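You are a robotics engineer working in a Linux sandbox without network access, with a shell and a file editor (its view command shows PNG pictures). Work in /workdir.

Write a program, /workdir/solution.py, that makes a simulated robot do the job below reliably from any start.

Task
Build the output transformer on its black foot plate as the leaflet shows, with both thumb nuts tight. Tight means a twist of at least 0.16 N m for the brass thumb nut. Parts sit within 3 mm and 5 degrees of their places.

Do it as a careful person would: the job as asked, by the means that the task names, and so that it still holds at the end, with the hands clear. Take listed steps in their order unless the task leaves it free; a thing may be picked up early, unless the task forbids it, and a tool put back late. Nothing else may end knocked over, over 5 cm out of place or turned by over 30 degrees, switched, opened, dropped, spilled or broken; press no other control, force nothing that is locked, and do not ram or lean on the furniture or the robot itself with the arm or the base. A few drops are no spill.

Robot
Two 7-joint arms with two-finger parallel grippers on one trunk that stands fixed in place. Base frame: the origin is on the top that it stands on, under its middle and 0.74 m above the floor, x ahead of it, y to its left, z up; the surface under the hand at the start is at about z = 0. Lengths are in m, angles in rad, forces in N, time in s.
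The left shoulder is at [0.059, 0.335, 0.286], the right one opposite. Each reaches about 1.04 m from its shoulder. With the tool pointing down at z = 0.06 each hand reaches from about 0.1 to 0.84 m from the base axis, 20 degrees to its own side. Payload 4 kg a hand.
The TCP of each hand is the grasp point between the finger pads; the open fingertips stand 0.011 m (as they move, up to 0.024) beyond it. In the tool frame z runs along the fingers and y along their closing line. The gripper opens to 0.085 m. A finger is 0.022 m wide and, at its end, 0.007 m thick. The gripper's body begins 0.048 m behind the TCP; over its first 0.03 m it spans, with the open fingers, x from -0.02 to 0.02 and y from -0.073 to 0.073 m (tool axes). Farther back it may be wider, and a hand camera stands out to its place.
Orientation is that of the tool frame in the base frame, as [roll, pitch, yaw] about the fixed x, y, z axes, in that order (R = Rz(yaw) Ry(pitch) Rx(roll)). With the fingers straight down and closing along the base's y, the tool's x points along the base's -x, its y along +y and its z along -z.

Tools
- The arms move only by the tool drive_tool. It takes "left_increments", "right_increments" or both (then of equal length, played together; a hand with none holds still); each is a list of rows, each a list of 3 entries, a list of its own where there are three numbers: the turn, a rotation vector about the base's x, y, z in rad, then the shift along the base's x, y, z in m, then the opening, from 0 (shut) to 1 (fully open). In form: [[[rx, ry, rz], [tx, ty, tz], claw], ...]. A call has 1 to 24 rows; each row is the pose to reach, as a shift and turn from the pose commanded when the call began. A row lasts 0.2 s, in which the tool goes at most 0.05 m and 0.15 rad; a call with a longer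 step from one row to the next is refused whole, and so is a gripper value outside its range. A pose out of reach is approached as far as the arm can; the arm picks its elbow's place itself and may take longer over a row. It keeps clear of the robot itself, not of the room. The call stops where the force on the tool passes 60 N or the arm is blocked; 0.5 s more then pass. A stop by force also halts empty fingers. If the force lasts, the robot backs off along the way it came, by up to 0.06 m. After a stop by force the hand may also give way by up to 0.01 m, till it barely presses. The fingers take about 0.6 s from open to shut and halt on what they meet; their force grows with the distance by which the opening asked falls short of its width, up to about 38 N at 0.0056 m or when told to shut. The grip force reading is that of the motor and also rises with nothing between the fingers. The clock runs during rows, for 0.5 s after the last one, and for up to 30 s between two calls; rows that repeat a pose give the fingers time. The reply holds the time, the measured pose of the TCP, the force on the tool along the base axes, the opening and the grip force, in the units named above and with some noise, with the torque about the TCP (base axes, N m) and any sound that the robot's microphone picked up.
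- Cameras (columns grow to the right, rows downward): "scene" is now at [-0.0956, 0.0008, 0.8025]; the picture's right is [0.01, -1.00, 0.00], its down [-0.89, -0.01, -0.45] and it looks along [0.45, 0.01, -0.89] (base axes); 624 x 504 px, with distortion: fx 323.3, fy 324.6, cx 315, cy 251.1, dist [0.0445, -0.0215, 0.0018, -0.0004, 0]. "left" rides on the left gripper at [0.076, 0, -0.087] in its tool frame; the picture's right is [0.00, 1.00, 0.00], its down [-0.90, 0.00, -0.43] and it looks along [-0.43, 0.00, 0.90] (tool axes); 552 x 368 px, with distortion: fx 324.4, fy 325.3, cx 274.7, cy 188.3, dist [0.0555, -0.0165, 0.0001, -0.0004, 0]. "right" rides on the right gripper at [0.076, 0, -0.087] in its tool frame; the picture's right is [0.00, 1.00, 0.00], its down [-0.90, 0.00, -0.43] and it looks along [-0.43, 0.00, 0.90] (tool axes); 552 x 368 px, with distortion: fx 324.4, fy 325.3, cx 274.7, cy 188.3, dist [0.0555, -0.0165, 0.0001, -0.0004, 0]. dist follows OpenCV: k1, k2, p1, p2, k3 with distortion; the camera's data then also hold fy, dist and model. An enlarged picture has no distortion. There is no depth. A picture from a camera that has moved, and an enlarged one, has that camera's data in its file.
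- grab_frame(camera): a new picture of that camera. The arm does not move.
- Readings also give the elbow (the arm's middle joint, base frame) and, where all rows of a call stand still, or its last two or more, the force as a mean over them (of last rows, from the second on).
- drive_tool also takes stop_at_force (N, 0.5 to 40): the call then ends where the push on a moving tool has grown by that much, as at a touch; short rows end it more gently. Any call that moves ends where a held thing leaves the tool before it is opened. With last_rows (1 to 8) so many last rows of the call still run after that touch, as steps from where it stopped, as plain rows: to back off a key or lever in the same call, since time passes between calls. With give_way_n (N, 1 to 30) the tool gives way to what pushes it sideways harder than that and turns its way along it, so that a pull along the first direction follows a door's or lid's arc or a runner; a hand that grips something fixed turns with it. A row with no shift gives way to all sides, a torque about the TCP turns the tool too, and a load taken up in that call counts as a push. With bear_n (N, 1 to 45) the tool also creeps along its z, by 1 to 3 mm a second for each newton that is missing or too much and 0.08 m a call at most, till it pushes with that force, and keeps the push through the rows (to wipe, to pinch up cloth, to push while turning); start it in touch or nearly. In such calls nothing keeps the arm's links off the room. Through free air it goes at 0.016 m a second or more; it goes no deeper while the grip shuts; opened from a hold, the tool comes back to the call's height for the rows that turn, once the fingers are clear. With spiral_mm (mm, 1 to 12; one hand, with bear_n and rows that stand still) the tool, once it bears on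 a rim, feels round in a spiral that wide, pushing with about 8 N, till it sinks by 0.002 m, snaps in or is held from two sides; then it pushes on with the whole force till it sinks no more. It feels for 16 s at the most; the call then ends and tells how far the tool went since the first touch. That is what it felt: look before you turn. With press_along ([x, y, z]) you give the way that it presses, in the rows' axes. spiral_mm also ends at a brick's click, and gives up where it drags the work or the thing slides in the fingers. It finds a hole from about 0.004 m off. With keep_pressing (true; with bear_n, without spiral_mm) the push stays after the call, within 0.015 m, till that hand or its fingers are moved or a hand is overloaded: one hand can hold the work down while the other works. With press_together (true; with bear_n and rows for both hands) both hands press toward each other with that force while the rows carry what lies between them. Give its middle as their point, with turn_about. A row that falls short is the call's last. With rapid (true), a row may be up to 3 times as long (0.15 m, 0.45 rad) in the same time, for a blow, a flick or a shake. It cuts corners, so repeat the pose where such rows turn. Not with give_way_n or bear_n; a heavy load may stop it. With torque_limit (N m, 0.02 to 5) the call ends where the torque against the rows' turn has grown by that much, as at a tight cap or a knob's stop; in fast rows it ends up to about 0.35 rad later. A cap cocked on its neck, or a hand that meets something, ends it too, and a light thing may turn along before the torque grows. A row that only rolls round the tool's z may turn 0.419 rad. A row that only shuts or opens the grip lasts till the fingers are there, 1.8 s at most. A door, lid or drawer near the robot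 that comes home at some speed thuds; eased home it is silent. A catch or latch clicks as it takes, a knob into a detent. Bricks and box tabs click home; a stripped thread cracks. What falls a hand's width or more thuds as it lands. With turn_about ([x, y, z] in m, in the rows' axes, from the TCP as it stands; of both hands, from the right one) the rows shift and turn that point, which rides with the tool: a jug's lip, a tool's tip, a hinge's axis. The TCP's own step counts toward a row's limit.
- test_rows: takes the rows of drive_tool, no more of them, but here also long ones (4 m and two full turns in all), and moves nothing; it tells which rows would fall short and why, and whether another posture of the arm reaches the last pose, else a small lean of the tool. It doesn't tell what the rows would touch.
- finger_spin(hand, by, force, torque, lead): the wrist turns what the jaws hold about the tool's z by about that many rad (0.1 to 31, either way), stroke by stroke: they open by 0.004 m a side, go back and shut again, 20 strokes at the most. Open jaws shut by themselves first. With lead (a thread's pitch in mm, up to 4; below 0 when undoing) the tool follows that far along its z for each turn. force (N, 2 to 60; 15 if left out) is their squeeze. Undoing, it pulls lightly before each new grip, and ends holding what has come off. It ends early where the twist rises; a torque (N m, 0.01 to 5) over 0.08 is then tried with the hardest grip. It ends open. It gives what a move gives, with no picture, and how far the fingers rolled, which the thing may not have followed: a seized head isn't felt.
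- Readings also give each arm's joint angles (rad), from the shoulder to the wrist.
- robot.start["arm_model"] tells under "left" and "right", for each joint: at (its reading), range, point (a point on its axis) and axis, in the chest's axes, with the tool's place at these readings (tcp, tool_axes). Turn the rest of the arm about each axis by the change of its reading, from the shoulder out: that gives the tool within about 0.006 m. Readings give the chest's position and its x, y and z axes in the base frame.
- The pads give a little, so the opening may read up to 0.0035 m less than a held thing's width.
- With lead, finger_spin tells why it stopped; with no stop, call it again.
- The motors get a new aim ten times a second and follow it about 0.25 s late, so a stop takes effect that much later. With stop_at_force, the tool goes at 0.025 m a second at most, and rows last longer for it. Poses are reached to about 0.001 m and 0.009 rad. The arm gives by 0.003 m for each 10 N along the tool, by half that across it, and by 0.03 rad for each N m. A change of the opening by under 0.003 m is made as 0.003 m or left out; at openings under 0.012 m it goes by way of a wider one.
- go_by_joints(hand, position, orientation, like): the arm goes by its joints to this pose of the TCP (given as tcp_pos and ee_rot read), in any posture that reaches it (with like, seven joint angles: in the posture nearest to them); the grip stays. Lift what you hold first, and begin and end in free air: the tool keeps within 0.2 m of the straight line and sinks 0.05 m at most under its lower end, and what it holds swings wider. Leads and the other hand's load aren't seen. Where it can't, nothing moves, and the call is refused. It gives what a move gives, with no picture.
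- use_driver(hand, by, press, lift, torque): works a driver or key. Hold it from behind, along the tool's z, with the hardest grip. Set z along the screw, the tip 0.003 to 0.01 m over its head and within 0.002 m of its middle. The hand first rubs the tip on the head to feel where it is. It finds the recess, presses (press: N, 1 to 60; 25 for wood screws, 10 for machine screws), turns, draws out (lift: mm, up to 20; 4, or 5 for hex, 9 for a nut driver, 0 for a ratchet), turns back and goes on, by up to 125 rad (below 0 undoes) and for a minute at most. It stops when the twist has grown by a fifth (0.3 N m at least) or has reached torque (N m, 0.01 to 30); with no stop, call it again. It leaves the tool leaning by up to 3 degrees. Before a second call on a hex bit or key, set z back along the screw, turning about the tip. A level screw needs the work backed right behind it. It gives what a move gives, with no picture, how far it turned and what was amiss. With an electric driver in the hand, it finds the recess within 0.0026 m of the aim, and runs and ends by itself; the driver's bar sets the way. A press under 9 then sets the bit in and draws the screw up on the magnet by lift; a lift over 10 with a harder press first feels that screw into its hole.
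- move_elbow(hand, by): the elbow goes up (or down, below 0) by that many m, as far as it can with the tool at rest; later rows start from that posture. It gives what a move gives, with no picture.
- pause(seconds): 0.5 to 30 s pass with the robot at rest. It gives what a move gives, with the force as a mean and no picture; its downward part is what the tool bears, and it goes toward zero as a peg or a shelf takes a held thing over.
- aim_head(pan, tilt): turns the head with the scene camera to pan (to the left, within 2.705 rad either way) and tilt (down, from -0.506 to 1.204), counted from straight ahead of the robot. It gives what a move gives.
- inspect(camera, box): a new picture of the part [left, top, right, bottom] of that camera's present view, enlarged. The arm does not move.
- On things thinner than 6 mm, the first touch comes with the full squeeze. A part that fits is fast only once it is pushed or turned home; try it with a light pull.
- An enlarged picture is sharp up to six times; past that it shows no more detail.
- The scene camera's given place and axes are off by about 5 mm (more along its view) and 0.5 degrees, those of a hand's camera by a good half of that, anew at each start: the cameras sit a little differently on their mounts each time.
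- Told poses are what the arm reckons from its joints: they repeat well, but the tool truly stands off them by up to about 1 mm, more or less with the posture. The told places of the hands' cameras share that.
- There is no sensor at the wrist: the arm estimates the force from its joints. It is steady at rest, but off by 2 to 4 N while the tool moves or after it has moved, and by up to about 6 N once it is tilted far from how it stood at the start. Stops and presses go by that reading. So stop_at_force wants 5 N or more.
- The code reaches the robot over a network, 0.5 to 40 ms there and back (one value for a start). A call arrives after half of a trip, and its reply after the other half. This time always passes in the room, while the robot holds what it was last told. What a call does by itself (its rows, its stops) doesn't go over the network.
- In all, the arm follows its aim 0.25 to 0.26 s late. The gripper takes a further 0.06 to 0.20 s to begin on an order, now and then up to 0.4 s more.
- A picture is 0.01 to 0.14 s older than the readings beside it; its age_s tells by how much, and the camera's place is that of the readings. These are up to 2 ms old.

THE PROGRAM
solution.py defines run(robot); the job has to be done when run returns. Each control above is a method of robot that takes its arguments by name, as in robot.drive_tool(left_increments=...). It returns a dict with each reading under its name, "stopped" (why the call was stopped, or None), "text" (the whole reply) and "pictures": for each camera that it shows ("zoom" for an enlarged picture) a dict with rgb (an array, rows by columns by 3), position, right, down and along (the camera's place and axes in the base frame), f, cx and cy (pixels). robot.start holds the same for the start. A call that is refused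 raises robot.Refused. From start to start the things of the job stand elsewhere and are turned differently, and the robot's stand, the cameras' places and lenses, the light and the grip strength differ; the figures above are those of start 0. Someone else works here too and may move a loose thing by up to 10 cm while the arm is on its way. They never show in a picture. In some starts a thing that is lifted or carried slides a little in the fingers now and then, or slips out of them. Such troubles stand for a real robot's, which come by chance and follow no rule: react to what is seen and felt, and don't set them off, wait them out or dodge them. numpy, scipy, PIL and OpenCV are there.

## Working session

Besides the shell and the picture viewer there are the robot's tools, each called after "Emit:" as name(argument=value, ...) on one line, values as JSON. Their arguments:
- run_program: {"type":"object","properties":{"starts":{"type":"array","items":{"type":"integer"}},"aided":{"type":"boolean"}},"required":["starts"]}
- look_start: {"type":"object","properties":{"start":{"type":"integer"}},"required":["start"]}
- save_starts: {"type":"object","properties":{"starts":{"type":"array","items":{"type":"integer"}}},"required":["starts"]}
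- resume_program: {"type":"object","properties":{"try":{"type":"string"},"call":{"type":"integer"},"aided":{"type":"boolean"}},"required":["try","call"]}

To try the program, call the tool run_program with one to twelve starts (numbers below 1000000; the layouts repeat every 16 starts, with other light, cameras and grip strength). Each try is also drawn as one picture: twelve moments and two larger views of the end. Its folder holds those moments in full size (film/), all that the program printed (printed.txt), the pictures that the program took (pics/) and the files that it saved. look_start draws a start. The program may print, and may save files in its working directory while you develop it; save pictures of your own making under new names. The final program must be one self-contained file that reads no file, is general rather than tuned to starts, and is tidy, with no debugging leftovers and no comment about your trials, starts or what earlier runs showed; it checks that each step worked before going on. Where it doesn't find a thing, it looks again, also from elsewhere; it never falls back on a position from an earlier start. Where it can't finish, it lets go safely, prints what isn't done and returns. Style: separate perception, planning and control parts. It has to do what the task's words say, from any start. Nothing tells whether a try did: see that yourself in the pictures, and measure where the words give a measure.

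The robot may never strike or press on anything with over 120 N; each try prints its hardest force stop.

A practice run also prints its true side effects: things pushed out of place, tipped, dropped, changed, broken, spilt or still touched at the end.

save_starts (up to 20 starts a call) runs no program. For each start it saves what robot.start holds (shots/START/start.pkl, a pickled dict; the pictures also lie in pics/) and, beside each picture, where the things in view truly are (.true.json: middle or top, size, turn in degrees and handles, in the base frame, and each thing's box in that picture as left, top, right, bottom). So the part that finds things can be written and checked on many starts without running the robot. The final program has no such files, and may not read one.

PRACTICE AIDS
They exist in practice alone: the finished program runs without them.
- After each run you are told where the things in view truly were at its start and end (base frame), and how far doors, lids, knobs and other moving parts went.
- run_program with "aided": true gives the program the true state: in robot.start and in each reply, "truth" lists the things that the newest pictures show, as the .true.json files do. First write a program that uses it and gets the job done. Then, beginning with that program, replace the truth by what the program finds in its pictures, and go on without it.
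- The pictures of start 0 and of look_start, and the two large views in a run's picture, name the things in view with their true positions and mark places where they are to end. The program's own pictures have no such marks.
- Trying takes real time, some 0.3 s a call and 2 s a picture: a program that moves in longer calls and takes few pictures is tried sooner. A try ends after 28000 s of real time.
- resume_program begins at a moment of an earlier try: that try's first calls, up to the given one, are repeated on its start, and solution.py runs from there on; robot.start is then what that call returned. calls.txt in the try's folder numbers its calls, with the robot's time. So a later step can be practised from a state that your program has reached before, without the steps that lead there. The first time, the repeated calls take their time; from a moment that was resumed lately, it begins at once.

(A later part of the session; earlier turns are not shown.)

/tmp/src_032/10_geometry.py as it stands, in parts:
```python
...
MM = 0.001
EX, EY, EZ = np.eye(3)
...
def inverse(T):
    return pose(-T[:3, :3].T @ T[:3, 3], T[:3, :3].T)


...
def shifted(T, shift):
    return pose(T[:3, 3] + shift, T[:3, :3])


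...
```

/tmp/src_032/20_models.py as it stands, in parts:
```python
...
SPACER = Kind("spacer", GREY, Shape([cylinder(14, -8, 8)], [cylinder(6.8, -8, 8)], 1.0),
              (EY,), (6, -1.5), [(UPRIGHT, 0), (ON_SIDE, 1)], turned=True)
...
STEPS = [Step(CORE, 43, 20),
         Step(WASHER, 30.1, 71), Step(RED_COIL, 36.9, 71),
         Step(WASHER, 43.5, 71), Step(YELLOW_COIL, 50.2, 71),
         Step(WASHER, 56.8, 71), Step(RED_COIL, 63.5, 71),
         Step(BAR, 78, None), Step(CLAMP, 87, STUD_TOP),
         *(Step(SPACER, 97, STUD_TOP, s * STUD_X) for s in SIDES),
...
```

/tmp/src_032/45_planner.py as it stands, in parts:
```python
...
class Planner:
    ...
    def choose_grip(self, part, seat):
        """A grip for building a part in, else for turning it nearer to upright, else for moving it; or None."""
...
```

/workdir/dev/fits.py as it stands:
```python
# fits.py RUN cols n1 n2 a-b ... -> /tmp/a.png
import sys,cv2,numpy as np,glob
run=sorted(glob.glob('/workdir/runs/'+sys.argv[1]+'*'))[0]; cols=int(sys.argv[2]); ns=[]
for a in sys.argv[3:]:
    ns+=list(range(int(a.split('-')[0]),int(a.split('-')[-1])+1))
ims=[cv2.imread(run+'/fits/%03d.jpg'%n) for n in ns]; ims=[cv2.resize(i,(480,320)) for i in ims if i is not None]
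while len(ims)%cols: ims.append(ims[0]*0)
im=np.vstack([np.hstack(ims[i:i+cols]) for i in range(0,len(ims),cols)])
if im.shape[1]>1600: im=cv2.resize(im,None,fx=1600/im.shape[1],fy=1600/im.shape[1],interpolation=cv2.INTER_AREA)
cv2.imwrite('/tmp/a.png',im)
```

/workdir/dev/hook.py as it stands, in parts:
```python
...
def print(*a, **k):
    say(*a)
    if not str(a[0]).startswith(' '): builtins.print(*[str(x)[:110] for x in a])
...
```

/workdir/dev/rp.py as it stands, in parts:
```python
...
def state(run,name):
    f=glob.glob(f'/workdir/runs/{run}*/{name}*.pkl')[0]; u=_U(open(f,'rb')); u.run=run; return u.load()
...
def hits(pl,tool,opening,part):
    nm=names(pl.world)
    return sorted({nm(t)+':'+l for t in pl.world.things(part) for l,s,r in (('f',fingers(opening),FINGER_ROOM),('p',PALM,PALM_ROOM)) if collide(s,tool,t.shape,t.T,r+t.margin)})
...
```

View /tmp/a.png

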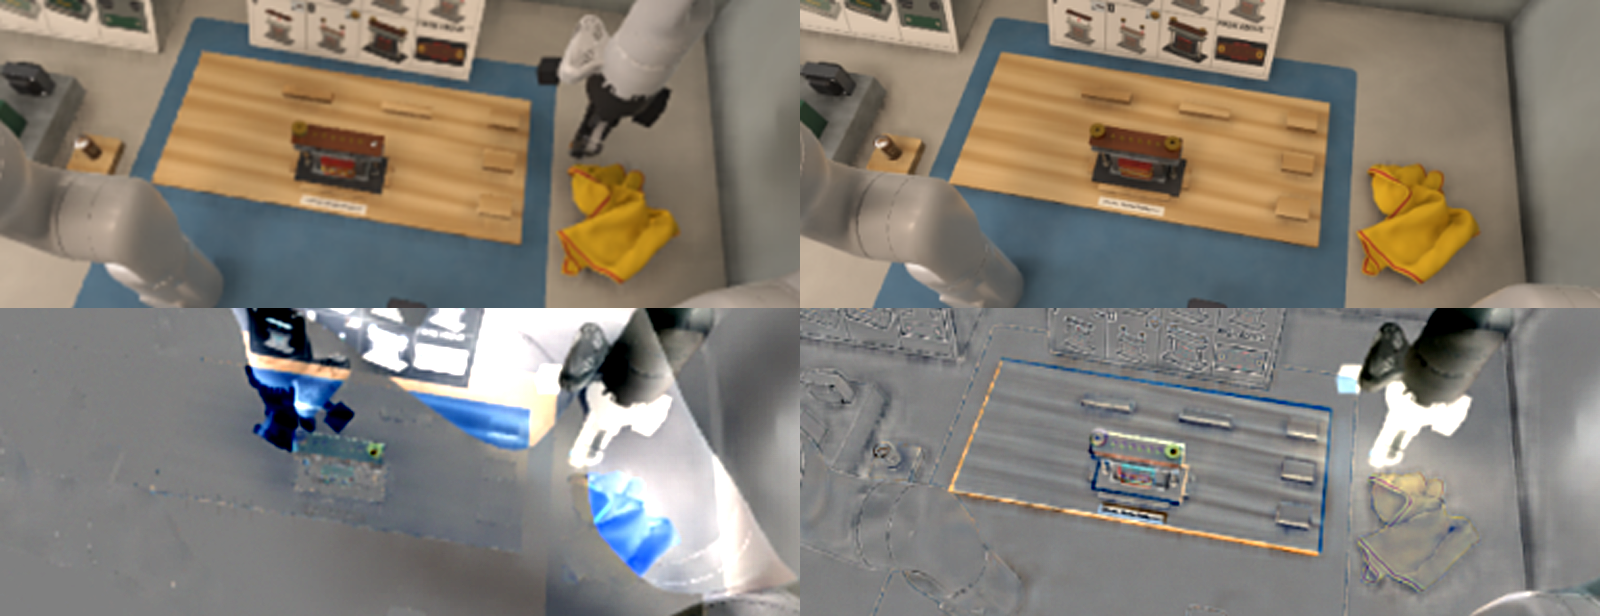

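```bash
cd /workdir && for r in runs/031_start* runs/032_start*; do echo $r; grep -A3 -E "SPIN" $r/log.txt | grep -E "SPIN|spun" | paste - - | sed -E 's/ +/ /g; s/^ ?[0-9.]+ SPIN//; s/\t ?[0-9.]+ spun/ |/' | cut -c1-210 | sed -E 's/the twist at the wrist rose/TW/' | awk 'NR<=2||NR>=5&&NR<=7'; done
```

```text
runs/031_start0
 left [ 1. 0.4 -0.06 1.94 0.03 0.83 2.06] -> [ 0.23 0.92 -1.44 1.92 0.95 1.27 3.06] elbow [0.384, 0.2669, 0.5471] strokes 6 | 3.8 None 14.486
 right [ 0.76 0.21 -0.1 2.23 0.03 0.7 0.17] -> [ 1.87 1.03 1.9 2.27 -0.96 1.45 -3.03] elbow [-0.0341, 0.0219, 0.4959] strokes 6 | 3.8 None 17.122
 left [ 1. 0.39 -0.05 1.97 0.03 0.78 2.05] -> [ 0.23 0.83 -1.36 1.97 0.93 1.16 3.05] elbow [0.361, 0.2698, 0.5739] strokes 4 | 1.3 None 8.168
 left [ 1. 0.39 -0.05 1.98 0.03 0.77 2.06] -> [ 0.43 0.54 -0.87 1.96 0.54 0.9 1.48] elbow [0.257, 0.248, 0.6479] strokes 8 | 2 None 9.407
 right [ 0.81 0.23 -0.04 2.24 0.01 0.68 0.2 ] -> [ 1.88 0.97 1.85 2.28 -0.95 1.37 -3.06] elbow [-0.0332, 0.0079, 0.5191] strokes 6 | 2 None 10.838
runs/031_start3
 right [ 1.17 0.9 0. 0.96 -0.02 1.29 -2.48] -> [ 1.32 0.91 0.34 0.98 -0.28 1.29 -2.69] elbow [0.1499, -0.0091, 0.542] strokes 6 | 3.8 None 16.057
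 left [ 0.68 0.26 0.03 2.17 -0.03 0.73 -2.48] -> [-0.16 0.52 -1.14 2.14 0.61 0.89 2.23] elbow [0.2602, 0.3719, 0.654] strokes 6 | 3.8 None 17.977
 right [ 1.19 0.9 0.03 0.97 -0.03 1.26 -2.48] -> [ 1.15 0.91 -0.05 0.97 0.04 1.26 -1.26] elbow [0.199, -0.029, 0.545] strokes 3 | 0.8 None 5.027
 right [ 1.19 0.9 0.04 0.98 -0.03 1.26 -2.48] -> [ 1.05 0.93 -0.3 0.96 0.25 1.28 0.31] elbow [0.231, -0.0391, 0.537] strokes 7 | 2 None 10.629
 left [ 0.67 0.26 -0.01 2.19 0. 0.69 -2.51] -> [ 0.2 0.31 -0.59 2.18 0.26 0.71 0.64] elbow [0.1839, 0.3121, 0.688] strokes 7 | 2 None 9.756
runs/031_start5
 right [ 0.95 0.52 -0.06 1.72 0.02 0.92 0.54] -> [ 1.59 0.66 0.95 1.76 -0.63 1.06 -3.06] elbow [0.0619, -0.0691, 0.616] strokes 6 | 3.8 None 16.755
 left [ 0.99 0.53 -0.04 1.7 0.02 0.92 0.55] -> [ 0.38 0.84 -1.15 1.69 0.84 1.17 2.97] elbow [0.3509, 0.2251, 0.571] strokes 6 | 3.8 None 15.708
 right [ 0.99 0.52 -0.03 1.73 0.02 0.89 0.54] -> [ 1.61 0.66 0.95 1.76 -0.62 1.04 -3.06] elbow [0.0579, -0.0672, 0.615] strokes 6 | 3.1 None 16.755
 right [ 0.98 0.53 -0.04 1.73 0.03 0.89 0.53] -> [ 1.48 0.59 0.71 1.76 -0.46 0.96 -2.78] elbow [0.089, -0.0939, 0.6331] strokes 2 | 0.6 None 3.77
 right [ 0.97 0.53 -0.05 1.74 0.03 0.88 0.53] -> [ 1.37 0.55 0.53 1.76 -0.32 0.91 -2.28] elbow [0.1099, -0.1151, 0.6441] strokes 5 | 2 None 12.566
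runs/031_start6
 right [ 1.11 0.68 -0.01 1.41 0.02 1.04 0.96] -> [ 1.47 0.75 0.65 1.41 -0.47 1.14 -3.02] elbow [0.0958, -0.0411, 0.5899] strokes 6 | 3.8 None 16.93
 right [ 0.96 0.49 -0.04 1.77 0.03 0.88 0.29] -> [ 1.65 0.68 1.05 1.8 -0.67 1.07 -3.05] elbow [0.0471, -0.0611, 0.6099] strokes 6 | 3.8 None 16.581
 right [ 1.11 0.69 0.02 1.41 -0.01 1.04 0.99] -> [ 1.33 0.7 0.39 1.44 -0.28 1.05 -1.93] elbow [0.1302, -0.066, 0.6061] strokes 5 | 2 None 12.566
 right [ 0.96 0.5 -0.03 1.78 0.02 0.87 0.3 ] -> [ 1.38 0.53 0.58 1.81 -0.37 0.9 -2.46] elbow [0.106, -0.1179, 0.6458] strokes 5 | 2 None 12.566
 right [ 1.11 0.69 0.01 1.41 -0.01 1.03 0.99] -> [ 1.32 0.7 0.36 1.44 -0.27 1.03 -1.92] elbow [0.134, -0.0679, 0.6069] strokes 5 | 2 None 12.566
runs/032_start17
 right [ 1.01 0.51 -0.01 1.73 0.01 0.9 0.55] -> [ 1.64 0.66 0.97 1.76 -0.6 1.04 -3.06] elbow [0.0498, -0.0669, 0.6143] strokes 6 | 3.8 None 16.755
 right [ 0.79 0.34 -0.05 2.04 0.02 0.76 1.51] -> [ 1.74 0.65 1.34 2.07 -0.75 1.03 -3.06] elbow [0.027, -0.071, 0.616] strokes 6 | 3.8 None 17.977
 right [ 0.99 0.52 -0.03 1.74 0.03 0.89 0.54] -> [ 1.17 0.52 0.24 1.75 -0.16 0.89 -0.86] elbow [0.148, -0.1379, 0.6499] strokes 4 | 2 TW to the torque asked for 5.445
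 right [ 0.81 0.35 -0.02 2.04 0. 0.75 1.53] -> [ 1.25 0.37 0.55 2.07 -0.29 0.77 -0.94] elbow [0.115, -0.1839, 0.6771] strokes 3 | 2 TW to the torque asked for 3.595
 right [ 0.99 0.53 -0.02 1.73 0.01 0.89 0.55] -> [ 1.12 0.53 0.17 1.73 -0.11 0.9 -0.49] elbow [0.1579, -0.141, 0.649] strokes 5 | 2 TW to the torque asked for 4.206
runs/032_start18
 left [ 0.84 0.36 -0.01 2. -0. 0.79 -1.37] -> [ 0.01 0.88 -1.44 1.98 0.95 1.22 3.06] elbow [0.3799, 0.3371, 0.5588] strokes 6 | 3.8 None 17.977
 left [ 1.03 0.53 0.01 1.71 -0.01 0.91 -1.8 ] -> [ 0.36 0.86 -1.18 1.68 0.85 1.19 2.87] elbow [0.3589, 0.2267, 0.564] strokes 6 | 3.8 None 17.977
 left [ 0.83 0.37 -0.02 2.02 0.01 0.76 -1.39] -> [ 0.25 0.49 -0.82 2.01 0.49 0.83 1.25] elbow [0.2509, 0.2881, 0.659] strokes 5 | 2 None 12.566
 left [ 1.02 0.54 0. 1.72 -0. 0.89 -1.81] -> [ 0.59 0.64 -0.67 1.71 0.48 0.96 0.91] elbow [0.2689, 0.1979, 0.6269] strokes 5 | 2 None 12.566
 left [ 0.85 0.37 -0. 2.02 0. 0.75 -1.38] -> [ 0.27 0.49 -0.81 2. 0.48 0.84 1.24] elbow [0.2482, 0.285, 0.6589] strokes 5 | 2 None 12.566
runs/032_start24
 right [ 1.25 0.86 -0.01 1.05 0. 1.24 -0.74] -> [ 1.44 0.89 0.44 1.05 -0.36 1.28 -2.79] elbow [0.11, -0.0059, 0.5502] strokes 6 | 3.8 None 14.835
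 right [ 1.16 0.62 -0.03 1.54 0.01 0.99 0.38] -> [ 1.53 0.65 0.58 1.58 -0.42 1.02 -2.93] elbow [0.076, -0.0709, 0.617] strokes 6 | 3.8 None 16.232
 right [ 1.26 0.86 0.01 1.06 0. 1.22 -0.74] -> [ 1.45 0.87 0.45 1.09 -0.38 1.24 -2.78] elbow [0.1059, -0.0082, 0.553] strokes 6 | 3.4 None 14.835
 right [ 1.25 0.86 -0.01 1.07 0.01 1.22 -0.74] -> [ 1.36 0.87 0.24 1.06 -0.19 1.24 -1.87] elbow [0.1328, -0.0163, 0.5561] strokes 4 | 1.2 None 7.54
 right [ 1.25 0.86 -0.02 1.06 0.02 1.22 -0.74] -> [ 1.22 0.86 -0.07 1.08 0.06 1.19 -0.75] elbow [0.1751, -0.033, 0.561] strokes 6 | 2 None 12.566
runs/032_start25
 right [ 1.15 0.79 -0. 1.2 0.01 1.16 -1.96] -> [ 1.35 0.82 0.44 1.2 -0.35 1.21 -2.93] elbow [0.132, -0.03, 0.572] strokes 5 | 3.8 None 13.788
 right [ 1.03 0.57 -0.01 1.63 0. 0.94 -0.27] -> [ 1.59 0.71 0.91 1.65 -0.61 1.09 -3.05] elbow [0.0611, -0.052, 0.602] strokes 6 | 3.8 None 15.882
 right [ 1.15 0.78 0.01 1.22 -0.02 1.14 -1.93] -> [ 1.38 0.81 0.46 1.23 -0.35 1.17 -2.93] elbow [0.124, -0.0299, 0.5738] strokes 5 | 3.7 None 13.788
 right [ 1.15 0.79 0. 1.2 -0.01 1.15 -1.94] -> [ 1.03 0.8 -0.21 1.21 0.16 1.14 -0.58] elbow [0.2179, -0.0751, 0.5811] strokes 6 | 3.7 TW to the torque asked for 10.856
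 right [ 1.16 0.79 0.02 1.2 -0.01 1.15 -1.93] -> [ 1.23 0.8 0.18 1.21 -0.14 1.15 -1.83] elbow [0.1649, -0.0479, 0.5799] strokes 5 | 2 None 12.566
runs/032_start27
 right [ 0.96 0.52 -0.06 1.72 0.02 0.91 0.55] -> [ 1.61 0.65 0.94 1.77 -0.61 1.03 -3.06] elbow [0.0588, -0.0699, 0.617] strokes 6 | 3.8 None 16.755
 right [ 0.79 0.35 -0.06 2.02 0.02 0.79 1.49] -> [ 1.7 0.65 1.32 2.06 -0.75 1.05 -3.06] elbow [0.0359, -0.072, 0.6168] strokes 6 | 3.8 None 17.977
 right [ 0.98 0.52 -0.04 1.74 0.03 0.88 0.54] -> [ 1.14 0.52 0.2 1.75 -0.14 0.88 -1.48] elbow [0.1529, -0.14, 0.6499] strokes 6 | 2 None 11.624
 right [ 0.82 0.35 -0.01 2.04 0.01 0.75 1.51] -> [ 1.25 0.38 0.55 2.05 -0.29 0.79 -2.07] elbow [0.1159, -0.1818, 0.676] strokes 5 | 2 None 11.24
 right [ 1. 0.52 -0.02 1.74 0.01 0.88 0.55] -> [ 1.31 0.55 0.45 1.75 -0.29 0.92 -2.29] elbow [0.1231, -0.118, 0.6439] strokes 5 | 2 None 12.566
runs/032_start28
 right [ 1.24 0.85 -0.04 1.06 0.04 1.23 -0.23] -> [ 1.47 0.89 0.5 1.07 -0.41 1.28 -2.94] elbow [0.1001, -0.004, 0.549] strokes 6 | 3.8 None 15.533
 right [ 1.18 0.61 -0.01 1.55 0.01 0.98 -0.4 ] -> [ 1.54 0.67 0.59 1.56 -0.4 1.05 -3.04] elbow [0.074, -0.068, 0.6139] strokes 6 | 3.8 None 15.533
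 right [ 1.24 0.85 -0.03 1.07 0.03 1.21 -0.22] -> [ 1.48 0.89 0.51 1.08 -0.41 1.27 -2.94] elbow [0.0961, -0.0042, 0.549] strokes 6 | 3.4 None 15.533
 right [ 1.24 0.86 -0.03 1.06 0.02 1.22 -0.21] -> [ 1.44 0.87 0.43 1.08 -0.35 1.24 -2.51] elbow [0.1069, -0.0089, 0.5529] strokes 3 | 0.9 None 5.655
 right [ 1.23 0.86 -0.04 1.07 0.03 1.21 -0.22] -> [ 1.47 0.89 0.47 1.08 -0.37 1.25 -2.95] elbow [0.0991, -0.0051, 0.5499] strokes 7 | 2 None 12.409
runs/032_start29
 left [ 0.87 0.36 0.02 2. -0.01 0.79 0.19] -> [ 0.02 0.85 -1.42 1.99 0.95 1.2 3.06] elbow [0.374, 0.335, 0.5671] strokes 6 | 3.8 None 16.406
 left [ 1.03 0.53 0.02 1.71 0. 0.9 -1.81] -> [ 0.36 0.86 -1.18 1.68 0.85 1.19 2.88] elbow [0.3579, 0.2281, 0.5651] strokes 6 | 3.8 None 17.977
 left [ 0.81 0.37 -0.05 2.01 0.03 0.77 0.16] -> [ 0.32 0.48 -0.73 1.99 0.43 0.84 1.01] elbow [0.2451, 0.2762, 0.6599] strokes 3 | 0.7 None 4.398
 left [ 0.83 0.37 -0.03 2.02 0.02 0.75 0.17] -> [ 0.05 0.7 -1.22 2. 0.79 1.02 2.5 ] elbow [0.3261, 0.325, 0.612] strokes 5 | 2 None 12.566
 left [ 1.03 0.54 0.02 1.71 -0.01 0.9 -1.79] -> [ 0.59 0.63 -0.67 1.7 0.46 0.96 0.92] elbow [0.2682, 0.198, 0.627] strokes 5 | 2 None 12.566
runs/032_start31
 right [ 1.14 0.79 -0.01 1.19 0.01 1.17 -0.36] -> [ 1.4 0.82 0.53 1.22 -0.42 1.21 -2.88] elbow [0.1178, -0.0261, 0.571] strokes 6 | 3.8 None 15.359
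 right [ 1. 0.57 -0.05 1.62 0.02 0.96 0.5 ] -> [ 1.63 0.74 1. 1.66 -0.69 1.13 -3.06] elbow [0.0518, -0.043, 0.594] strokes 6 | 3.8 None 16.755
 right [ 1.13 0.79 -0.03 1.21 0.03 1.15 -0.38] -> [ 1.31 0.8 0.34 1.22 -0.27 1.17 -2.06] elbow [0.143, -0.0381, 0.5771] strokes 3 | 0.8 None 5.027
 right [ 1.13 0.79 -0.03 1.21 0.03 1.15 -0.38] -> [ 1.55 0.92 0.88 1.22 -0.68 1.31 -3.06] elbow [0.0739, 0.0069, 0.5381] strokes 6 | 2 None 12.217
 right [ 1.01 0.58 -0.04 1.63 0.02 0.93 0.5 ] -> [ 1.54 0.67 0.79 1.66 -0.54 1.03 -2.09] elbow [0.0762, -0.0649, 0.612] strokes 7 | 2 None 8.535
```

```bash
cd /workdir && grep -E "SPIN" runs/031_start0/log.txt | cut -c1-22,100-200; ls runs/031_start0/film; python - <<'E'
import cv2,numpy as np,glob
fs=sorted(glob.glob('/workdir/runs/031_start0/film/*.png'))[8:11]+sorted(glob.glob('/workdir/runs/032_start31/film/*.png'))[9:10]
ims=[cv2.resize(cv2.imread(f),(800,500),interpolation=cv2.INTER_CUBIC) for f in fs]; print(fs)
cv2.imwrite('/tmp/a.png',np.vstack([np.hstack(ims[:2]),np.hstack(ims[2:])]))
E
```

```text
 991.1    SPIN left [ 1.27  3.06] elbow [0.384, 0.2669, 0.5471] strokes 6
1131.7    SPIN right [ 1.45 -3.03] elbow [-0.0341, 0.0219, 0.4959] strokes 6
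1238.5    SPIN right [ 1.19 -3.06] elbow [-0.0289, -0.0351, 0.573] strokes 6
1337.3    SPIN left [ 1.16  3.06] elbow [0.3629, 0.2721, 0.572] strokes 6
1387.2    SPIN left [ 1.16  3.05] elbow [0.361, 0.2698, 0.5739] strokes 4
1473.8    SPIN left [ 0.9   1.48] elbow [0.257, 0.248, 0.6479] strokes 8
1555.9    SPIN right [ 1.37 -3.06] elbow [-0.0332, 0.0079, 0.5191] strokes 6
1674.0    SPIN left [ 0.82  0.3 ] elbow [0.202, 0.223, 0.6669] strokes 9
00_0s.png
01_27s.png
02_69s.png
03_148s.png
04_257s.png
05_353s.png
06_519s.png
07_679s.png
08_905s.png
09_1132s.png
10_1474s.png
11_1692s.png
['/workdir/runs/031_start0/film/08_905s.png', '/workdir/runs/031_start0/film/09_1132s.png', '/workdir/runs/031_start0/film/10_1474s.png', '/workdir/runs/032_start31/film/09_1024s.png']
```

View /tmp/a.png

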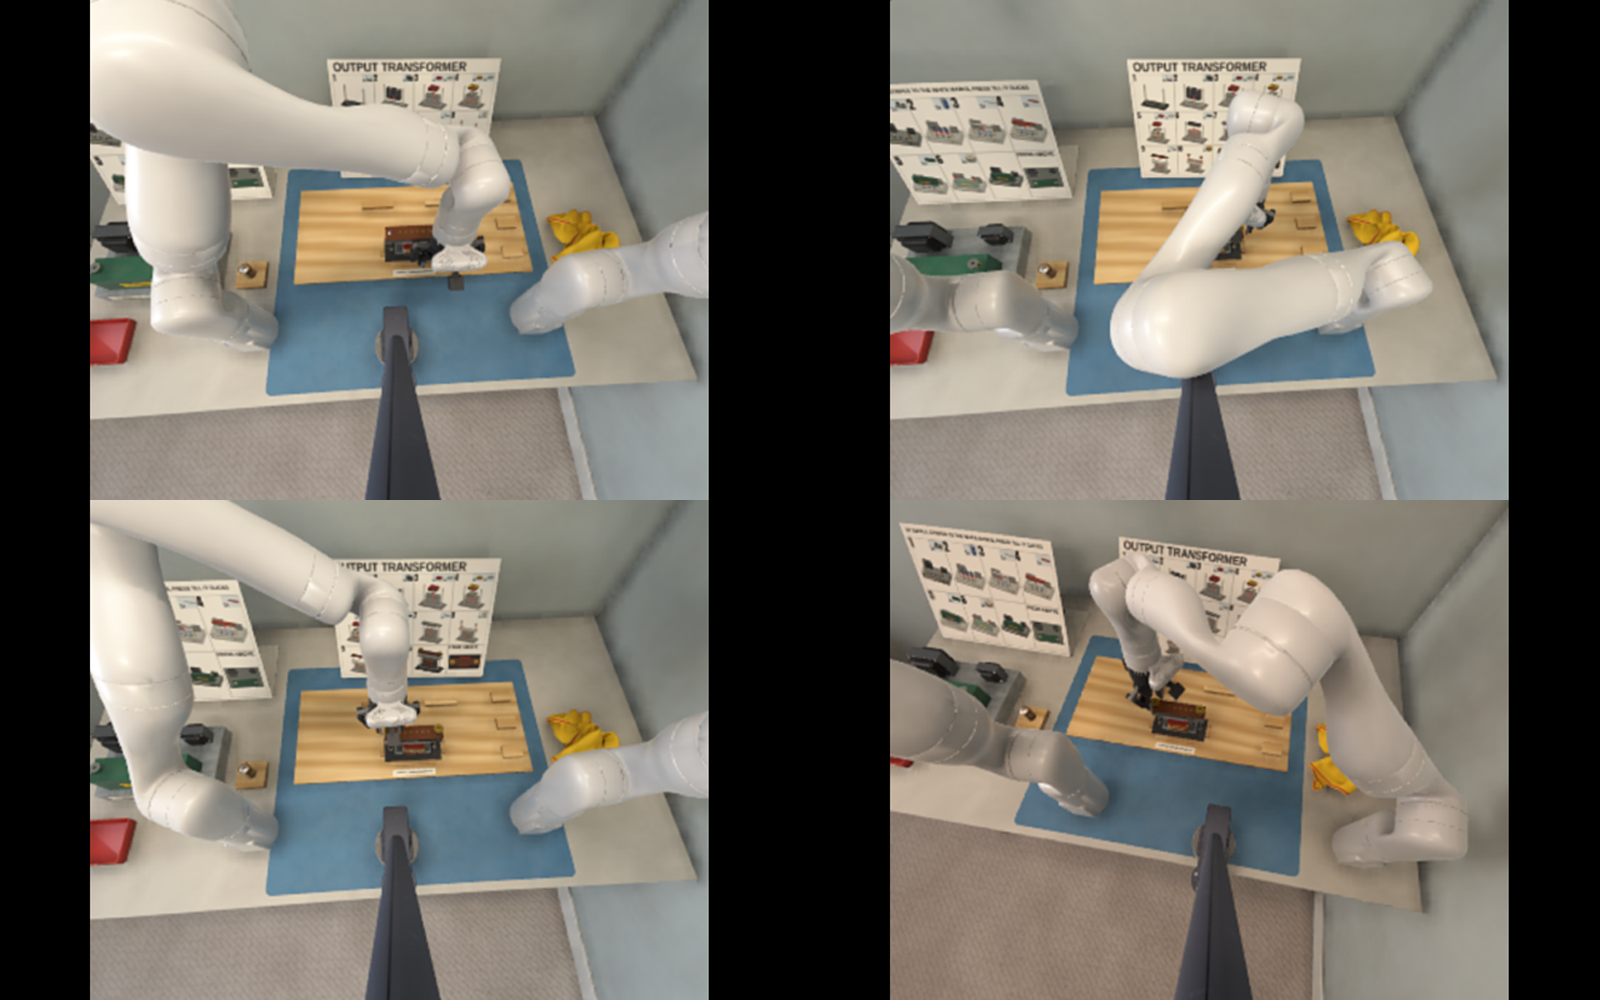

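```bash
cd /workdir && grep -B22 -A14 "SETBACK the core bar doesn't sit" runs/032_start25/log.txt | grep -v "aim error" | cut -c1-200; echo ......; grep -B8 -A6 "SETBACK the right arm stopped" runs/032_start25/log.txt | cut -c1-230
```

```text
 386.8    find_known #138 q0.75 at [300.15 144.1   63.97] moved [ 0.01  0.18  0.34  0.19 -0.11  1.44] 0.6s
 386.8    seated red coil 0.75 [ 0.01  0.18  0.34  0.19 -0.11  1.44]
 386.8 STEP 7 core bar 304
 386.8    plan core bar 1 ('left', 'cost 1.63', 'tilt 15', 'yaw 26', 'open 36', array([ 0.  ,  0.  , 22.12])) 0.1s
 396.2    follow #140 q0.92 m1.03 at [226.66 419.38  16.  ] moved [-1.52 -0.3   0.   -0.08  1.51  0.93] 0.6s
 396.2    plan core bar 1 ('left', 'cost 1.45', 'tilt 15', 'yaw 26', 'open 36', array([ 0.  ,  0.  , 22.12])) 0.3s
 397.8    follow #141 q0.97 m1.08 at [226.86 419.39  15.22] moved [  0.19   0.01  -0.78 -11.09   0.22   2.04] 0.4s
 397.8    follow #142 q0.93 m1.03 at [226.75 419.4   16.  ] moved [-0.11  0.01  0.78  9.13  2.56 -0.85] 0.7s
 401.6      [312] drive_tool l {'stop_at_force': 9} [231.4 421.6  37.5] F [-0.3, 0.2, 0.0] w 0.0363 q3 0.05 
 404.9    find_in_hand #143 q0.98 at [ 0.89  0.88 22.59] moved [0.38 0.88 0.27 0.28 4.41 0.99] 0.2s
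 411.3    find_known #144 q0.83 at [300.97 143.74   0.11] moved [ 0.35 -1.02  0.2  -1.38 -0.4  -1.76] 0.9s
 411.3    find_in_hand #146 q0.92 at [ 1.47 -0.19 22.4 ] moved [ 0.59 -1.07 -0.19  1.66 -1.99  0.53] 0.2s
 413.8    find_in_hand #147 q0.91 at [ 0.86 -0.39 23.32] moved [ -0.61  -0.2    0.92   0.43 -10.83   3.13] 0.2s
 414.7    find_in_hand #148 q0.86 at [ 1.05 -0.52 23.22] moved [ 0.19 -0.13 -0.09 -2.6  -0.45 -0.16] 0.5s
 415.6    find_in_hand #149 q0.89 at [ 0.78 -0.56 23.23] moved [-0.17 -0.1  -0.04 -1.62  0.86 -1.22] 0.2s
 417.5      [331] drive_tool l {'stop_at_force': 7} [300.3 138.2 100.2] F [-0.9, 0.5, -0.9] w 0.0239 q3 0.02 
 424.5    find_known #150 q0.89 at [300.84 142.28  77.35] moved [-0.05 -1.61 -0.76 -0.92 -2.76  9.07] 0.4s
 424.5    seated core bar 0.89 [-0.05 -1.61 -0.76 -0.92 -2.76  9.07]
 424.5    find_near_seat #152 q0.89 at [300.86 142.26  77.37] moved [ -0.03  -1.62  -0.74  -1.25 -11.42   8.99] 0.5s
 424.5 !! SETBACK the core bar doesn't sit right
 424.5 Setback: the core bar doesn't sit right
 426.0 STEP 7 core bar 340
 426.0    plan core bar 1 ('left', 'cost 0.44', 'tilt 0', 'yaw -89', 'open 36', array([ 0.  ,  0.  , 22.12])) 0.2s
 428.5    follow #154 q0.90 m1.00 at [301.04 142.46  77.6 ] moved [ 0.2   0.19  0.25  3.08  2.08 -0.86] 0.4s
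 428.5    plan core bar 1 ('left', 'cost 0.23', 'tilt 0', 'yaw -90', 'open 36', array([ 0.  ,  0.  , 20.62])) 0.2s
 429.8    follow #155 q0.95 m1.06 at [300.77 142.26  77.39] moved [ -0.27  -0.2   -0.21 -10.28 -18.11   1.97] 0.3s
 429.8    follow #156 q0.91 m1.01 at [300.86 142.37  77.6 ] moved [ 0.09  0.11  0.21 10.58 17.72 -1.12] 0.3s
 433.1      [347] drive_tool l {'stop_at_force': 9} [301.  142.1  98.1] F [-0.7, 0.3, 1.6] w 0.0357 q3 0.01 
 436.2    find_in_hand #157 q0.97 at [-0.19 -0.6  20.74] moved [-0.26 -0.6   0.28 -1.8   1.91 -4.66] 0.2s
 438.6    find_known #158 q0.85 at [300.4  144.52  -0.34] moved [-0.22 -0.25 -0.24 -2.27  1.27 -1.21] 1.2s
 438.6    find_in_hand #160 q0.92 at [ 0.56 -0.48 20.03] moved [ 0.75  0.12 -0.72 -1.87 -0.01  6.34] 0.2s
 441.2    find_in_hand #161 q0.96 at [ 0.04 -0.47 20.11] moved [-0.52  0.01  0.08  2.32 -2.98 -3.87] 0.4s
 442.1    find_in_hand #162 q0.93 at [ 0.38 -0.57 20.24] moved [ 0.34 -0.1   0.13  0.41  6.27  1.05] 0.2s
......
1035.2      [661] drive_tool r {'stop_at_force': 7} [300.9  87.4 147. ] F [0.1, -1.8, 0.5] w 0.0 q3 -0.04 stopped in row 10 (right hand): the force on the tool changed by as much as was asked; the commanded pose now lies on the ro
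1035.9    gap 0.5 -2.19
1045.2      [667] drive_tool r {'stop_at_force': 9} [299.9 201.9 144.4] F [0.4, 0.3, 0.6] w 0.0347 q3 0.01 
1104.9    SPIN right [ 1.15  0.78  0.01  1.22 -0.02  1.14 -1.93] -> [ 1.38  0.81  0.46  1.23 -0.35  1.17 -2.93] elbow [0.124, -0.0299, 0.5738] strokes 5
1105.8      [669] drive_tool r  [301.5 203.5 160.8] F [0.5, 0.5, -0.9] w 0.036 [ 1.38  0.79  0.47  1.2  -0.34  1.21 -2.94] 
1105.8    spun 3.7 None 13.788
1106.5      [670] drive_tool r  [301.3 203.3 165. ] F [0.7, 0.8, -0.8] w 0.036 [ 1.38  0.79  0.47  1.2  -0.34  1.22 -2.94] 
1115.7      [675] drive_tool r {'stop_at_force': 7} [300.8 203.3 148.7] F [-0.7, -1.0, 6.0] w 0.0 q3 0.00 
1116.4 !! SETBACK the right arm stopped short: None
1116.4 Setback: the right arm stopped short: None
1117.3 STEP 14 fasten 677
1120.6      [680] drive_tool r {'stop_at_force': 9} [301.  203.3 144. ] F [-0.9, 0.2, 0.1] w 0.0347 q3 0.00 
1181.9    SPIN right [ 1.15  0.79  0.    1.2  -0.01  1.15 -1.94] -> [ 1.03  0.8  -0.21  1.21  0.16  1.14 -0.58] elbow [0.2179, -0.0751, 0.5811] strokes 6
1181.9      [681] finger_spin r  [301.2 202.6 143.4] F [0.8, 0.9, -0.9] w 0.0357 q3 -0.21 the twist at the wrist rose to the torque asked for
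1182.8    spun 3.7 the twist at the wrist rose to the torque asked for 10.856
```

```bash
cd /workdir && awk '/STEP 7/{p=1} /STEP 8/{p=0} /STEP 9/{p=1} /STEP 11/{p=0} p' runs/032_start24/log.txt | grep -v -E "aim error|find_in_hand" | cut -c1-175
```

```text
 463.4 STEP 7 core bar 326
 463.4    plan core bar 1 None 0.0s
 463.4    plan core bar 32 None 0.1s
 463.4    plan core bar 32 None 0.1s
 468.7    follow #129 q0.74 m0.82 at [461.76 329.47  13.42] moved [ -0.83   0.08   1.78 -43.08 -31.94  -0.19] 1.4s
 471.4    follow #130 q0.97 m1.08 at [461.48 329.58  10.8 ] moved [-0.27  0.12 -2.62 23.72 35.12  4.38] 0.2s
 471.4    follow #131 q0.83 m0.92 at [461.72 329.7   11.  ] moved [ 0.24  0.11  0.2  10.3  -2.65 -3.18] 0.2s
 471.4    plan core bar 1 None 0.0s
 471.4    plan core bar 32 None 0.1s
 471.4    plan core bar 32 None 0.1s
 471.4    plan core bar 1 None 6.2s
 471.4    plan core bar 32 None 15.6s
 471.4    plan core bar 32 None 20.3s
 471.4    plan core bar 1 ('left', 'cost 1.49', 'tilt 0', 'yaw -90', 'open 29', array([ 0.  ,  0.  , 19.12])) 7.0s
 509.7      [336] drive_tool l {'stop_at_force': 7} [455.6 329.5  39.1] F [-2.8, 0.0, 2.0] w 0.0 q3 -0.00 stopped in row 12 (left hand): the force on the tool changed by as mu
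 515.0      [337] drive_tool l {'bear_n': 10} [431.2 303.1  34.7] F [3.0, 4.8, 8.8] w 0.0 q3 0.05 
 521.6    follow #132 None
 524.1    follow #133 None
 526.5    follow #134 q0.77 m0.86 at [447.16 307.05  73.01] moved [   13.72     5.64    57.01 -1031.5   1166.47 -1150.77] 1.2s
 528.7    follow #135 q0.79 m0.88 at [468.68 313.71 106.41] moved [  21.52    6.67   33.4  1425.37  293.74  -86.03] 1.3s
 528.7    follow #136 q0.83 m0.90 at [469.56 313.22 110.76] moved [ 0.88 -0.5   4.35 43.87 -6.43 -4.25] 0.2s
 528.7    plan core bar 1 None 0.0s
 528.7    plan core bar 32 ('left', 'cost 6.08', 'tilt 45', 'yaw 102', 'open 24', array([-0.  ,  0.  , 21.05])) 3.1s
 539.0    follow #137 None
 539.0    plan core bar 1 None 0.0s
 539.0    plan core bar 32 ('left', 'cost 5.97', 'tilt 45', 'yaw 102', 'open 24', array([-0.  ,  0.  , 21.05])) 3.3s
 544.6    follow #138 None
 544.6 !! SETBACK the core bar isn't where it was seen
 544.6 Setback: the core bar isn't where it was seen
 546.6 STEP 7 core bar 356
 549.6    refine #139 q0.83 at [309.3  195.73   0.24] moved [-0.73  0.11  0.25 -2.26 -3.05 -2.36] 0.2s
 549.6    forgot []
 549.6    pick_out (0, 0.88) 9 1.6s [('core bar', [466.0, 325.0, 7.0], 0)] missing []
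 549.6    pick_out (1, 0.82) 9 0.1s [] missing []
 549.6    plan core bar 1 None 0.3s
 549.6    plan core bar 32 None 0.4s
 549.6    plan core bar 32 None 0.6s
 560.4    follow #143 q1.00 m1.11 at [465.06 324.34   7.  ] moved [-1.35 -0.39 -0.   -0.19 -2.11 -0.57] 0.1s
 561.9    follow #144 q0.97 m1.04 at [465.2  322.93   3.01] moved [  0.14  -1.4   -3.99 -46.09 -20.47   5.31] 0.2s
 561.9    follow #145 q0.98 m1.09 at [465.23 323.97   7.  ] moved [ 0.03  1.04  3.99 47.35 17.   -4.82] 0.2s
 561.9    plan core bar 1 None 0.3s
 561.9    plan core bar 32 None 0.4s
 561.9    plan core bar 32 None 0.4s
 561.9    plan core bar 1 None 0.3s
 561.9    plan core bar 32 None 0.5s
 561.9    plan core bar 32 None 0.5s
 561.9    plan core bar 1 None 0.4s
 561.9    plan core bar 32 None 0.5s
 561.9    plan core bar 32 None 0.5s
 561.9    plan core bar 1 None 0.4s
 561.9    plan core bar 32 None 0.5s
 561.9    plan core bar 32 None 0.5s
 561.9    plan core bar 1 None 0.3s
 561.9    plan core bar 32 None 0.5s
 561.9    plan core bar 32 None 0.5s
 561.9    plan core bar 1 None 0.2s
 561.9    plan core bar 32 None 0.4s
 561.9    plan core bar 32 None 0.4s
 561.9    plan core bar 1 ('left', 'cost 1.87', 'tilt 0', 'yaw -90', 'open 36', array([-0.  ,  0.  , 28.12])) 0.3s
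 588.9      [378] drive_tool l {'stop_at_force': 7} [465.9 309.6  36. ] F [-1.6, -1.0, 1.2] w 0.0 q3 0.07 stopped in row 10 (left hand): the force on the tool changed by as mu
 594.2      [379] drive_tool l {'bear_n': 10} [467.3 458.2  35.9] F [-1.6, -4.3, 11.2] w 0.0 q3 0.18 
 602.7    follow #146 q0.83 m0.92 at [467.07 472.93   7.  ] moved [ 1.9  -1.04  0.    0.16  0.47 26.51] 1.3s
 605.5    follow #147 q0.88 m0.98 at [466.66 473.34   7.  ] moved [-0.41  0.41 -0.   -0.27 -0.59 -0.1 ] 0.1s
 605.5    follow #148 q0.84 m0.93 at [466.87 473.15   7.  ] moved [ 0.21 -0.19  0.    0.41  0.46  0.05] 0.2s
 605.5    plan core bar 1 ('left', 'cost 1.71', 'tilt 0', 'yaw -88', 'open 36', array([ 0.  ,  0.  , 28.12])) 0.3s
 609.5    follow #149 q0.94 m1.04 at [466.81 473.05   7.  ] moved [-0.06 -0.1   0.    0.1  -0.85 -0.51] 0.2s
 609.5    plan core bar 1 ('left', 'cost 1.67', 'tilt 0', 'yaw -88', 'open 36', array([ 0.  ,  0.  , 28.12])) 0.4s
 611.5    follow #150 q0.97 m1.08 at [466.85 472.74   7.  ] moved [ 0.04 -0.31  0.    0.19  0.29 -0.78] 0.1s
 611.5    follow #151 q0.96 m1.06 at [466.83 472.91   7.  ] moved [-0.01  0.17  0.    0.48 -0.48  0.4 ] 0.2s
 615.3      [394] drive_tool l {'stop_at_force': 9} [468.  472.7  35.7] F [-0.9, -0.9, 1.1] w 0.0364 q3 -0.02 
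 619.0 !! SETBACK the jaws didn't close on the core bar
 619.0 Setback: the jaws didn't close on the core bar
 621.3 STEP 7 core bar 398
 625.4    follow #152 q0.98 m1.09 at [466.51 473.02   7.  ] moved [-0.32  0.12 -0.   -1.73  2.34 15.06] 0.2s
 627.0    follow #153 q0.99 m1.10 at [466.01 473.08   7.  ] moved [-0.5   0.06  0.    0.99 -4.78  0.45] 0.2s
 627.0    follow #154 q0.98 m1.09 at [466.28 473.06   7.  ] moved [ 0.27 -0.02  0.   -0.2   2.47 -0.16] 0.2s
 627.0    plan core bar 1 ('left', 'cost 2.27', 'tilt 0', 'yaw 92', 'open 36', array([ 8.  ,  0.  , 28.12])) 0.2s
 640.6    follow #155 q0.98 m1.09 at [466.87 472.32   7.  ] moved [ 0.59 -0.74 -0.    1.08 -2.34  1.16] 0.2s
 640.6    plan core bar 1 ('left', 'cost 2.04', 'tilt 0', 'yaw 93', 'open 36', array([ 8.  ,  0.  , 28.12])) 0.2s
 642.5    follow #156 q0.96 m1.06 at [466.95 472.06   7.  ] moved [ 0.08 -0.26  0.   -0.48  3.02 -0.16] 0.2s
 642.5    follow #157 q0.97 m1.07 at [466.92 472.18   7.  ] moved [-0.03  0.12  0.    0.37 -2.92  0.09] 0.2s
 646.4      [414] drive_tool l {'stop_at_force': 9} [467.4 464.   34.9] F [-0.3, -0.4, -0.9] w 0.0364 q3 0.02 
 655.2    find_known #159 q0.83 at [249.76 195.62  -0.33] moved [-0.27  0.02 -0.33  3.22 -0.45  1.37] 0.6s
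 662.2      [432] drive_tool l {'stop_at_force': 7} [249.9 186.4 106.2] F [-1.2, 0.1, 2.2] w 0.0241 q3 0.01 
 663.0      [433] drive_tool l {'stop_at_force': 7} [249.9 186.3 106.1] F [-1.4, 0.8, 5.9] w 0.0241 q3 0.01 
 670.8    find_known #165 q0.84 at [249.94 194.47  76.97] moved [ 0.2  -0.85 -0.71 -2.23 -1.56  4.85] 0.3s
 670.8    seated core bar 0.84 [ 0.2  -0.85 -0.71 -2.23 -1.56  4.85]
 670.8    find_near_seat #167 q0.89 at [249.97 194.45  76.77] moved [ 0.23 -0.87 -0.9  -9.61 -7.68  4.34] 0.6s
 714.9 STEP 9 spacer 483
 714.9    plan spacer 1 ('right', 'cost 0.99', 'tilt 0', 'yaw -180', 'open 24', array([ 8.  ,  0.  , 18.55])) 4.3s
 730.8    follow #189 q0.94 m1.05 at [457.09 163.65   8.  ] moved [-0.81 -0.09  0.   -0.14 -1.46  0.  ] 0.5s
 730.8    plan spacer 1 ('right', 'cost 0.95', 'tilt 0', 'yaw -180', 'open 24', array([ 8.  ,  0.  , 18.55])) 3.9s
 736.6    follow #190 q0.94 m1.04 at [457.13 163.63   8.  ] moved [ 0.04 -0.03  0.    1.13  0.79  0.  ] 0.5s
 736.6    follow #191 q0.94 m1.05 at [457.09 163.67   8.  ] moved [-0.03  0.04  0.   -0.8  -1.42 -0.  ] 0.8s
 740.6      [491] drive_tool r {'stop_at_force': 9} [464.7 164.1  26.5] F [-1.6, 0.2, 0.0] w 0.0244 q3 -0.02 
 747.5    find_known #193 q0.84 at [250.32 195.42   0.7 ] moved [ 0.3  -0.18  0.7  -2.59  1.79  6.43] 0.5s
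 754.7      [509] drive_tool r {'stop_at_force': 7} [258.1 253.6 139.3] F [-1.4, 0.9, 0.6] w 0.014 q3 -0.03 
 756.6      [510] drive_tool r {'stop_at_force': 7} [258.6 253.  115.3] F [-0.1, 1.4, 0.8] w 0.014 q3 -0.01 
 763.1    find_known #199 q0.96 at [250.8  253.45  97.08] moved [ 0.67 -0.16 -0.5   1.38 -1.15 -0.01] 0.3s
 763.1    seated spacer 0.96 [ 0.67 -0.16 -0.5   1.38 -1.15 -0.01]
 763.1 STEP 10 spacer 518
 763.1    plan spacer 1 None 0.0s
 763.1    plan spacer 4 ('right', 'cost 8.20', 'tilt 52', 'yaw -94', 'open 24', array([-8.  ,  0.  , 26.05])) 7.0s
 786.3    follow #201 q0.91 m1.01 at [ 379.87 -125.57    7.  ] moved [  1.05   1.72  -0.82 122.56  -0.13  60.36] 0.5s
 786.3    plan spacer 1 None 0.0s
 786.3    plan spacer 4 None 7.3s
 786.3    plan spacer 32 ('right', 'cost 0.55', 'tilt 0', 'yaw -90', 'open 26', array([-4.  ,  0.  , 20.05])) 0.9s
 800.0    follow #202 q0.93 m1.04 at [ 379.52 -125.6     6.98] moved [-0.35 -0.03 -0.02  3.52 -0.    1.3 ] 0.5s
 800.0    follow #203 q0.91 m1.01 at [ 379.69 -125.57    7.  ] moved [ 0.17  0.03  0.02 -1.34  0.   -1.8 ] 0.8s
 804.5      [527] drive_tool r {'stop_at_force': 9} [ 379.5 -129.    26.5] F [-0.1, 0.7, -0.8] w 0.0264 q3 0.00 
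 808.1    plan spacer 1 None 0.0s
 808.1    plan spacer 4 None 3.3s
 808.1    plan spacer 1 None 0.0s
 808.1    plan spacer 4 ('right', 'cost 5.75', 'tilt 60', 'yaw 134', 'open 24', array([-8.  ,  0.  , 21.55])) 7.9s
 824.9      [534] drive_tool r {'stop_at_force': 7} [292.2  27.2  43.7] F [0.2, 2.1, 1.6] w 0.0133 q3 0.01 
 826.4      [535] drive_tool r {'stop_at_force': 7} [291.6  27.9  35.3] F [-0.7, 0.8, 2.8] w 0.0133 q3 0.01 
 830.2 STEP 10 spacer 538
 830.2    plan spacer 1 None 0.0s
 830.2    plan spacer 4 ('right', 'cost 5.72', 'tilt 60', 'yaw 134', 'open 24', array([-8.  ,  0.  , 21.55])) 7.7s
 853.3    follow #205 q0.97 m1.07 at [289.6   30.26  16.  ] moved [-0.4   0.26 -0.05  5.57  5.45  2.52] 0.3s
 853.3    plan spacer 1 None 0.0s
 853.3    plan spacer 4 ('right', 'cost 5.71', 'tilt 60', 'yaw 134', 'open 24', array([-8.  ,  0.  , 24.55])) 6.7s
 862.0    follow #206 q0.95 m1.06 at [290.4   29.83  16.  ] moved [ 0.8  -0.43  0.   -0.63 -0.62  1.9 ] 0.4s
 862.0    follow #207 q0.97 m1.07 at [289.91  30.12  16.  ] moved [-0.49  0.29 -0.    1.15  1.13 -0.94] 0.5s
 866.3      [546] drive_tool r {'stop_at_force': 9} [301.1  17.8  34.8] F [-2.2, 0.4, 2.2] w 0.0241 q3 -0.08 
 869.3 !! SETBACK the jaws didn't close on the spacer
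 869.3 Setback: the jaws didn't close on the spacer
 872.1 STEP 10 spacer 550
 882.0    follow #208 None
 883.8    follow #209 None
 885.6    follow #210 None
 887.4    follow #211 None
 889.1    follow #212 None
 889.1 !! SETBACK the spacer isn't where it was seen
 889.1 Setback: the spacer isn't where it was seen
 890.2 STEP 10 spacer 565
 895.2    refine #213 q0.84 at [309.95 195.64   0.24] moved [-0.08  0.02  0.25 -0.17  0.4  -0.1 ] 0.2s
 895.2    forgot []
 895.2    pick_out (0, 0.88) 9 6.8s [] missing ['spacer']
 895.2    pick_out (1, 0.82) 9 5.6s [] missing ['spacer']
 913.4    pick_out (0, 0.88) 4 6.8s [] missing ['spacer']
 913.4    pick_out (1, 0.82) 4 5.0s [('spacer', [353.0, 15.0, 16.0], 90)] missing []
 932.9    follow #217 q0.93 m1.03 at [353.33  15.2   16.23] moved [ 0.3   0.13  0.25 26.42 22.43 35.01] 0.4s
 934.6    follow #218 q0.97 m1.07 at [353.21  15.1   15.98] moved [ -0.11  -0.1   -0.25 -25.89 -23.75   4.01] 0.4s
 934.6    follow #219 q0.89 m0.99 at [353.32  15.08  15.98] moved [ 0.1  -0.03 -0.   -0.45 -0.42  1.07] 0.5s
 934.6    plan spacer 1 None 0.0s
 934.6    plan spacer 4 ('right', 'cost 5.69', 'tilt 60', 'yaw 133', 'open 24', array([-4.  , -0.  , 26.05])) 3.5s
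 947.9    follow #220 q0.98 m1.08 at [353.29  15.27  15.98] moved [-0.03  0.19  0.    2.61  2.4  -3.08] 0.3s
 947.9    plan spacer 1 None 0.0s
 947.9    plan spacer 4 ('right', 'cost 5.63', 'tilt 60', 'yaw 132', 'open 24', array([-4.  ,  0.  , 26.05])) 3.1s
 952.9    follow #221 q0.96 m1.07 at [353.2   15.24  15.98] moved [-0.09 -0.03 -0.   -0.08 -0.08  1.19] 0.3s
 952.9    follow #222 q0.96 m1.07 at [353.19  15.27  15.98] moved [-0.01  0.04 -0.    0.91  0.83 -0.54] 0.5s
 957.1      [599] drive_tool r {'stop_at_force': 9} [366.2   0.1  32.7] F [-1.3, 1.0, 1.5] w 0.0241 q3 -0.10 
 960.8    plan spacer 1 ('right', 'cost 0.13', 'tilt 0', 'yaw 120', 'open 26', array([ 0.  ,  0.  , 18.55])) 1.9s
 972.6      [607] drive_tool r {'stop_at_force': 7} [463.8 -90.7  35.2] F [-0.3, 0.4, -1.5] w 0.0127 q3 0.17 
 974.0      [608] drive_tool r {'stop_at_force': 7} [464.8 -91.9  28. ] F [-1.2, 0.1, 0.8] w 0.0127 q3 0.18 
 978.4 STEP 10 spacer 611
 978.4    plan spacer 1 ('right', 'cost 0.11', 'tilt 0', 'yaw 90', 'open 26', array([ 0.  ,  0.  , 18.55])) 0.7s
 983.2    follow #224 q0.94 m1.05 at [ 480.29 -100.83    8.  ] moved [ 0.29 -0.83  0.   -2.35  1.36 -0.  ] 0.3s
 983.2    plan spacer 1 ('right', 'cost 0.14', 'tilt 0', 'yaw 30', 'open 26', array([-0.  , -0.  , 18.55])) 0.3s
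 989.1    follow #225 q0.96 m1.07 at [ 480.23 -100.84    8.  ] moved [-0.06 -0.01 -0.    1.05  0.77 -0.  ] 0.3s
 989.1    follow #226 q0.94 m1.05 at [ 480.29 -100.79    8.  ] moved [ 0.06  0.05  0.   -1.41  0.53  0.  ] 0.5s
 993.3      [619] drive_tool r {'stop_at_force': 9} [ 479.6 -100.5   26.5] F [0.1, -0.3, -0.9] w 0.026 q3 0.00 
1001.3    find_known #228 q0.87 at [250.31 195.69   0.83] moved [ 0.29  0.1   0.82  2.1  -1.34  0.91] 0.4s
1008.3      [637] drive_tool r {'stop_at_force': 7} [249.7 137.3 139.7] F [-1.0, -0.1, 1.0] w 0.014 q3 -0.04 
1010.0      [638] drive_tool r {'stop_at_force': 7} [249.6 137.3 115.9] F [0.2, 0.3, 0.3] w 0.014 q3 -0.03 
1016.7    find_known #234 q0.93 at [250.64 137.82  97.34] moved [ 0.37  0.38 -0.33 -0.46  2.51  0.07] 0.3s
1016.7    seated spacer 0.93 [ 0.37  0.38 -0.33 -0.46  2.51  0.07]
```

```bash
cd /workdir && python dev/fits.py 032_start24 3 131 132 134 136 150 153 ; cat > /tmp/v.py <<'E'
exec(open('/workdir/dev/rp.py').read())
b=state('032_start24','state_10_538'); pl=b.planner; w=b.world
p=[p for p in w.loose if p.kind is SPACER][0]; print(p.T)
g=pl.choose_grip(p,w.foot.T@STEPS[10].seat); print(inverse(g.tool)@p.T, g.tool)
for dz in (0,-.3,-.6,-1): print(dz,hits(pl,shifted(g.tool,EZ*dz*MM),g.width,p),hits(pl,shifted(g.tool,EZ*dz*MM),g.opening,p))
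E
python /tmp/v.py
```

```text
[[ 0.72 -0.04  0.7   0.29]
 [ 0.7  -0.03 -0.72  0.03]
 [ 0.05  1.    0.01  0.02]
 [ 0.    0.    0.    1.  ]]
[[ 0.05  0.86 -0.5  -0.01]
 [ 1.   -0.05 -0.    0.  ]
 [-0.03 -0.5  -0.87  0.02]
 [ 0.    0.    0.    1.  ]] [[-0.35  0.72 -0.6   0.3 ]
 [ 0.36  0.7   0.62  0.02]
 [ 0.86  0.   -0.51  0.03]
 [ 0.    0.    0.    1.  ]]
0 [] []
-0.3 [] []
-0.6 ['stand:p'] ['stand:p']
-1 ['stand:p'] ['stand:p']
```

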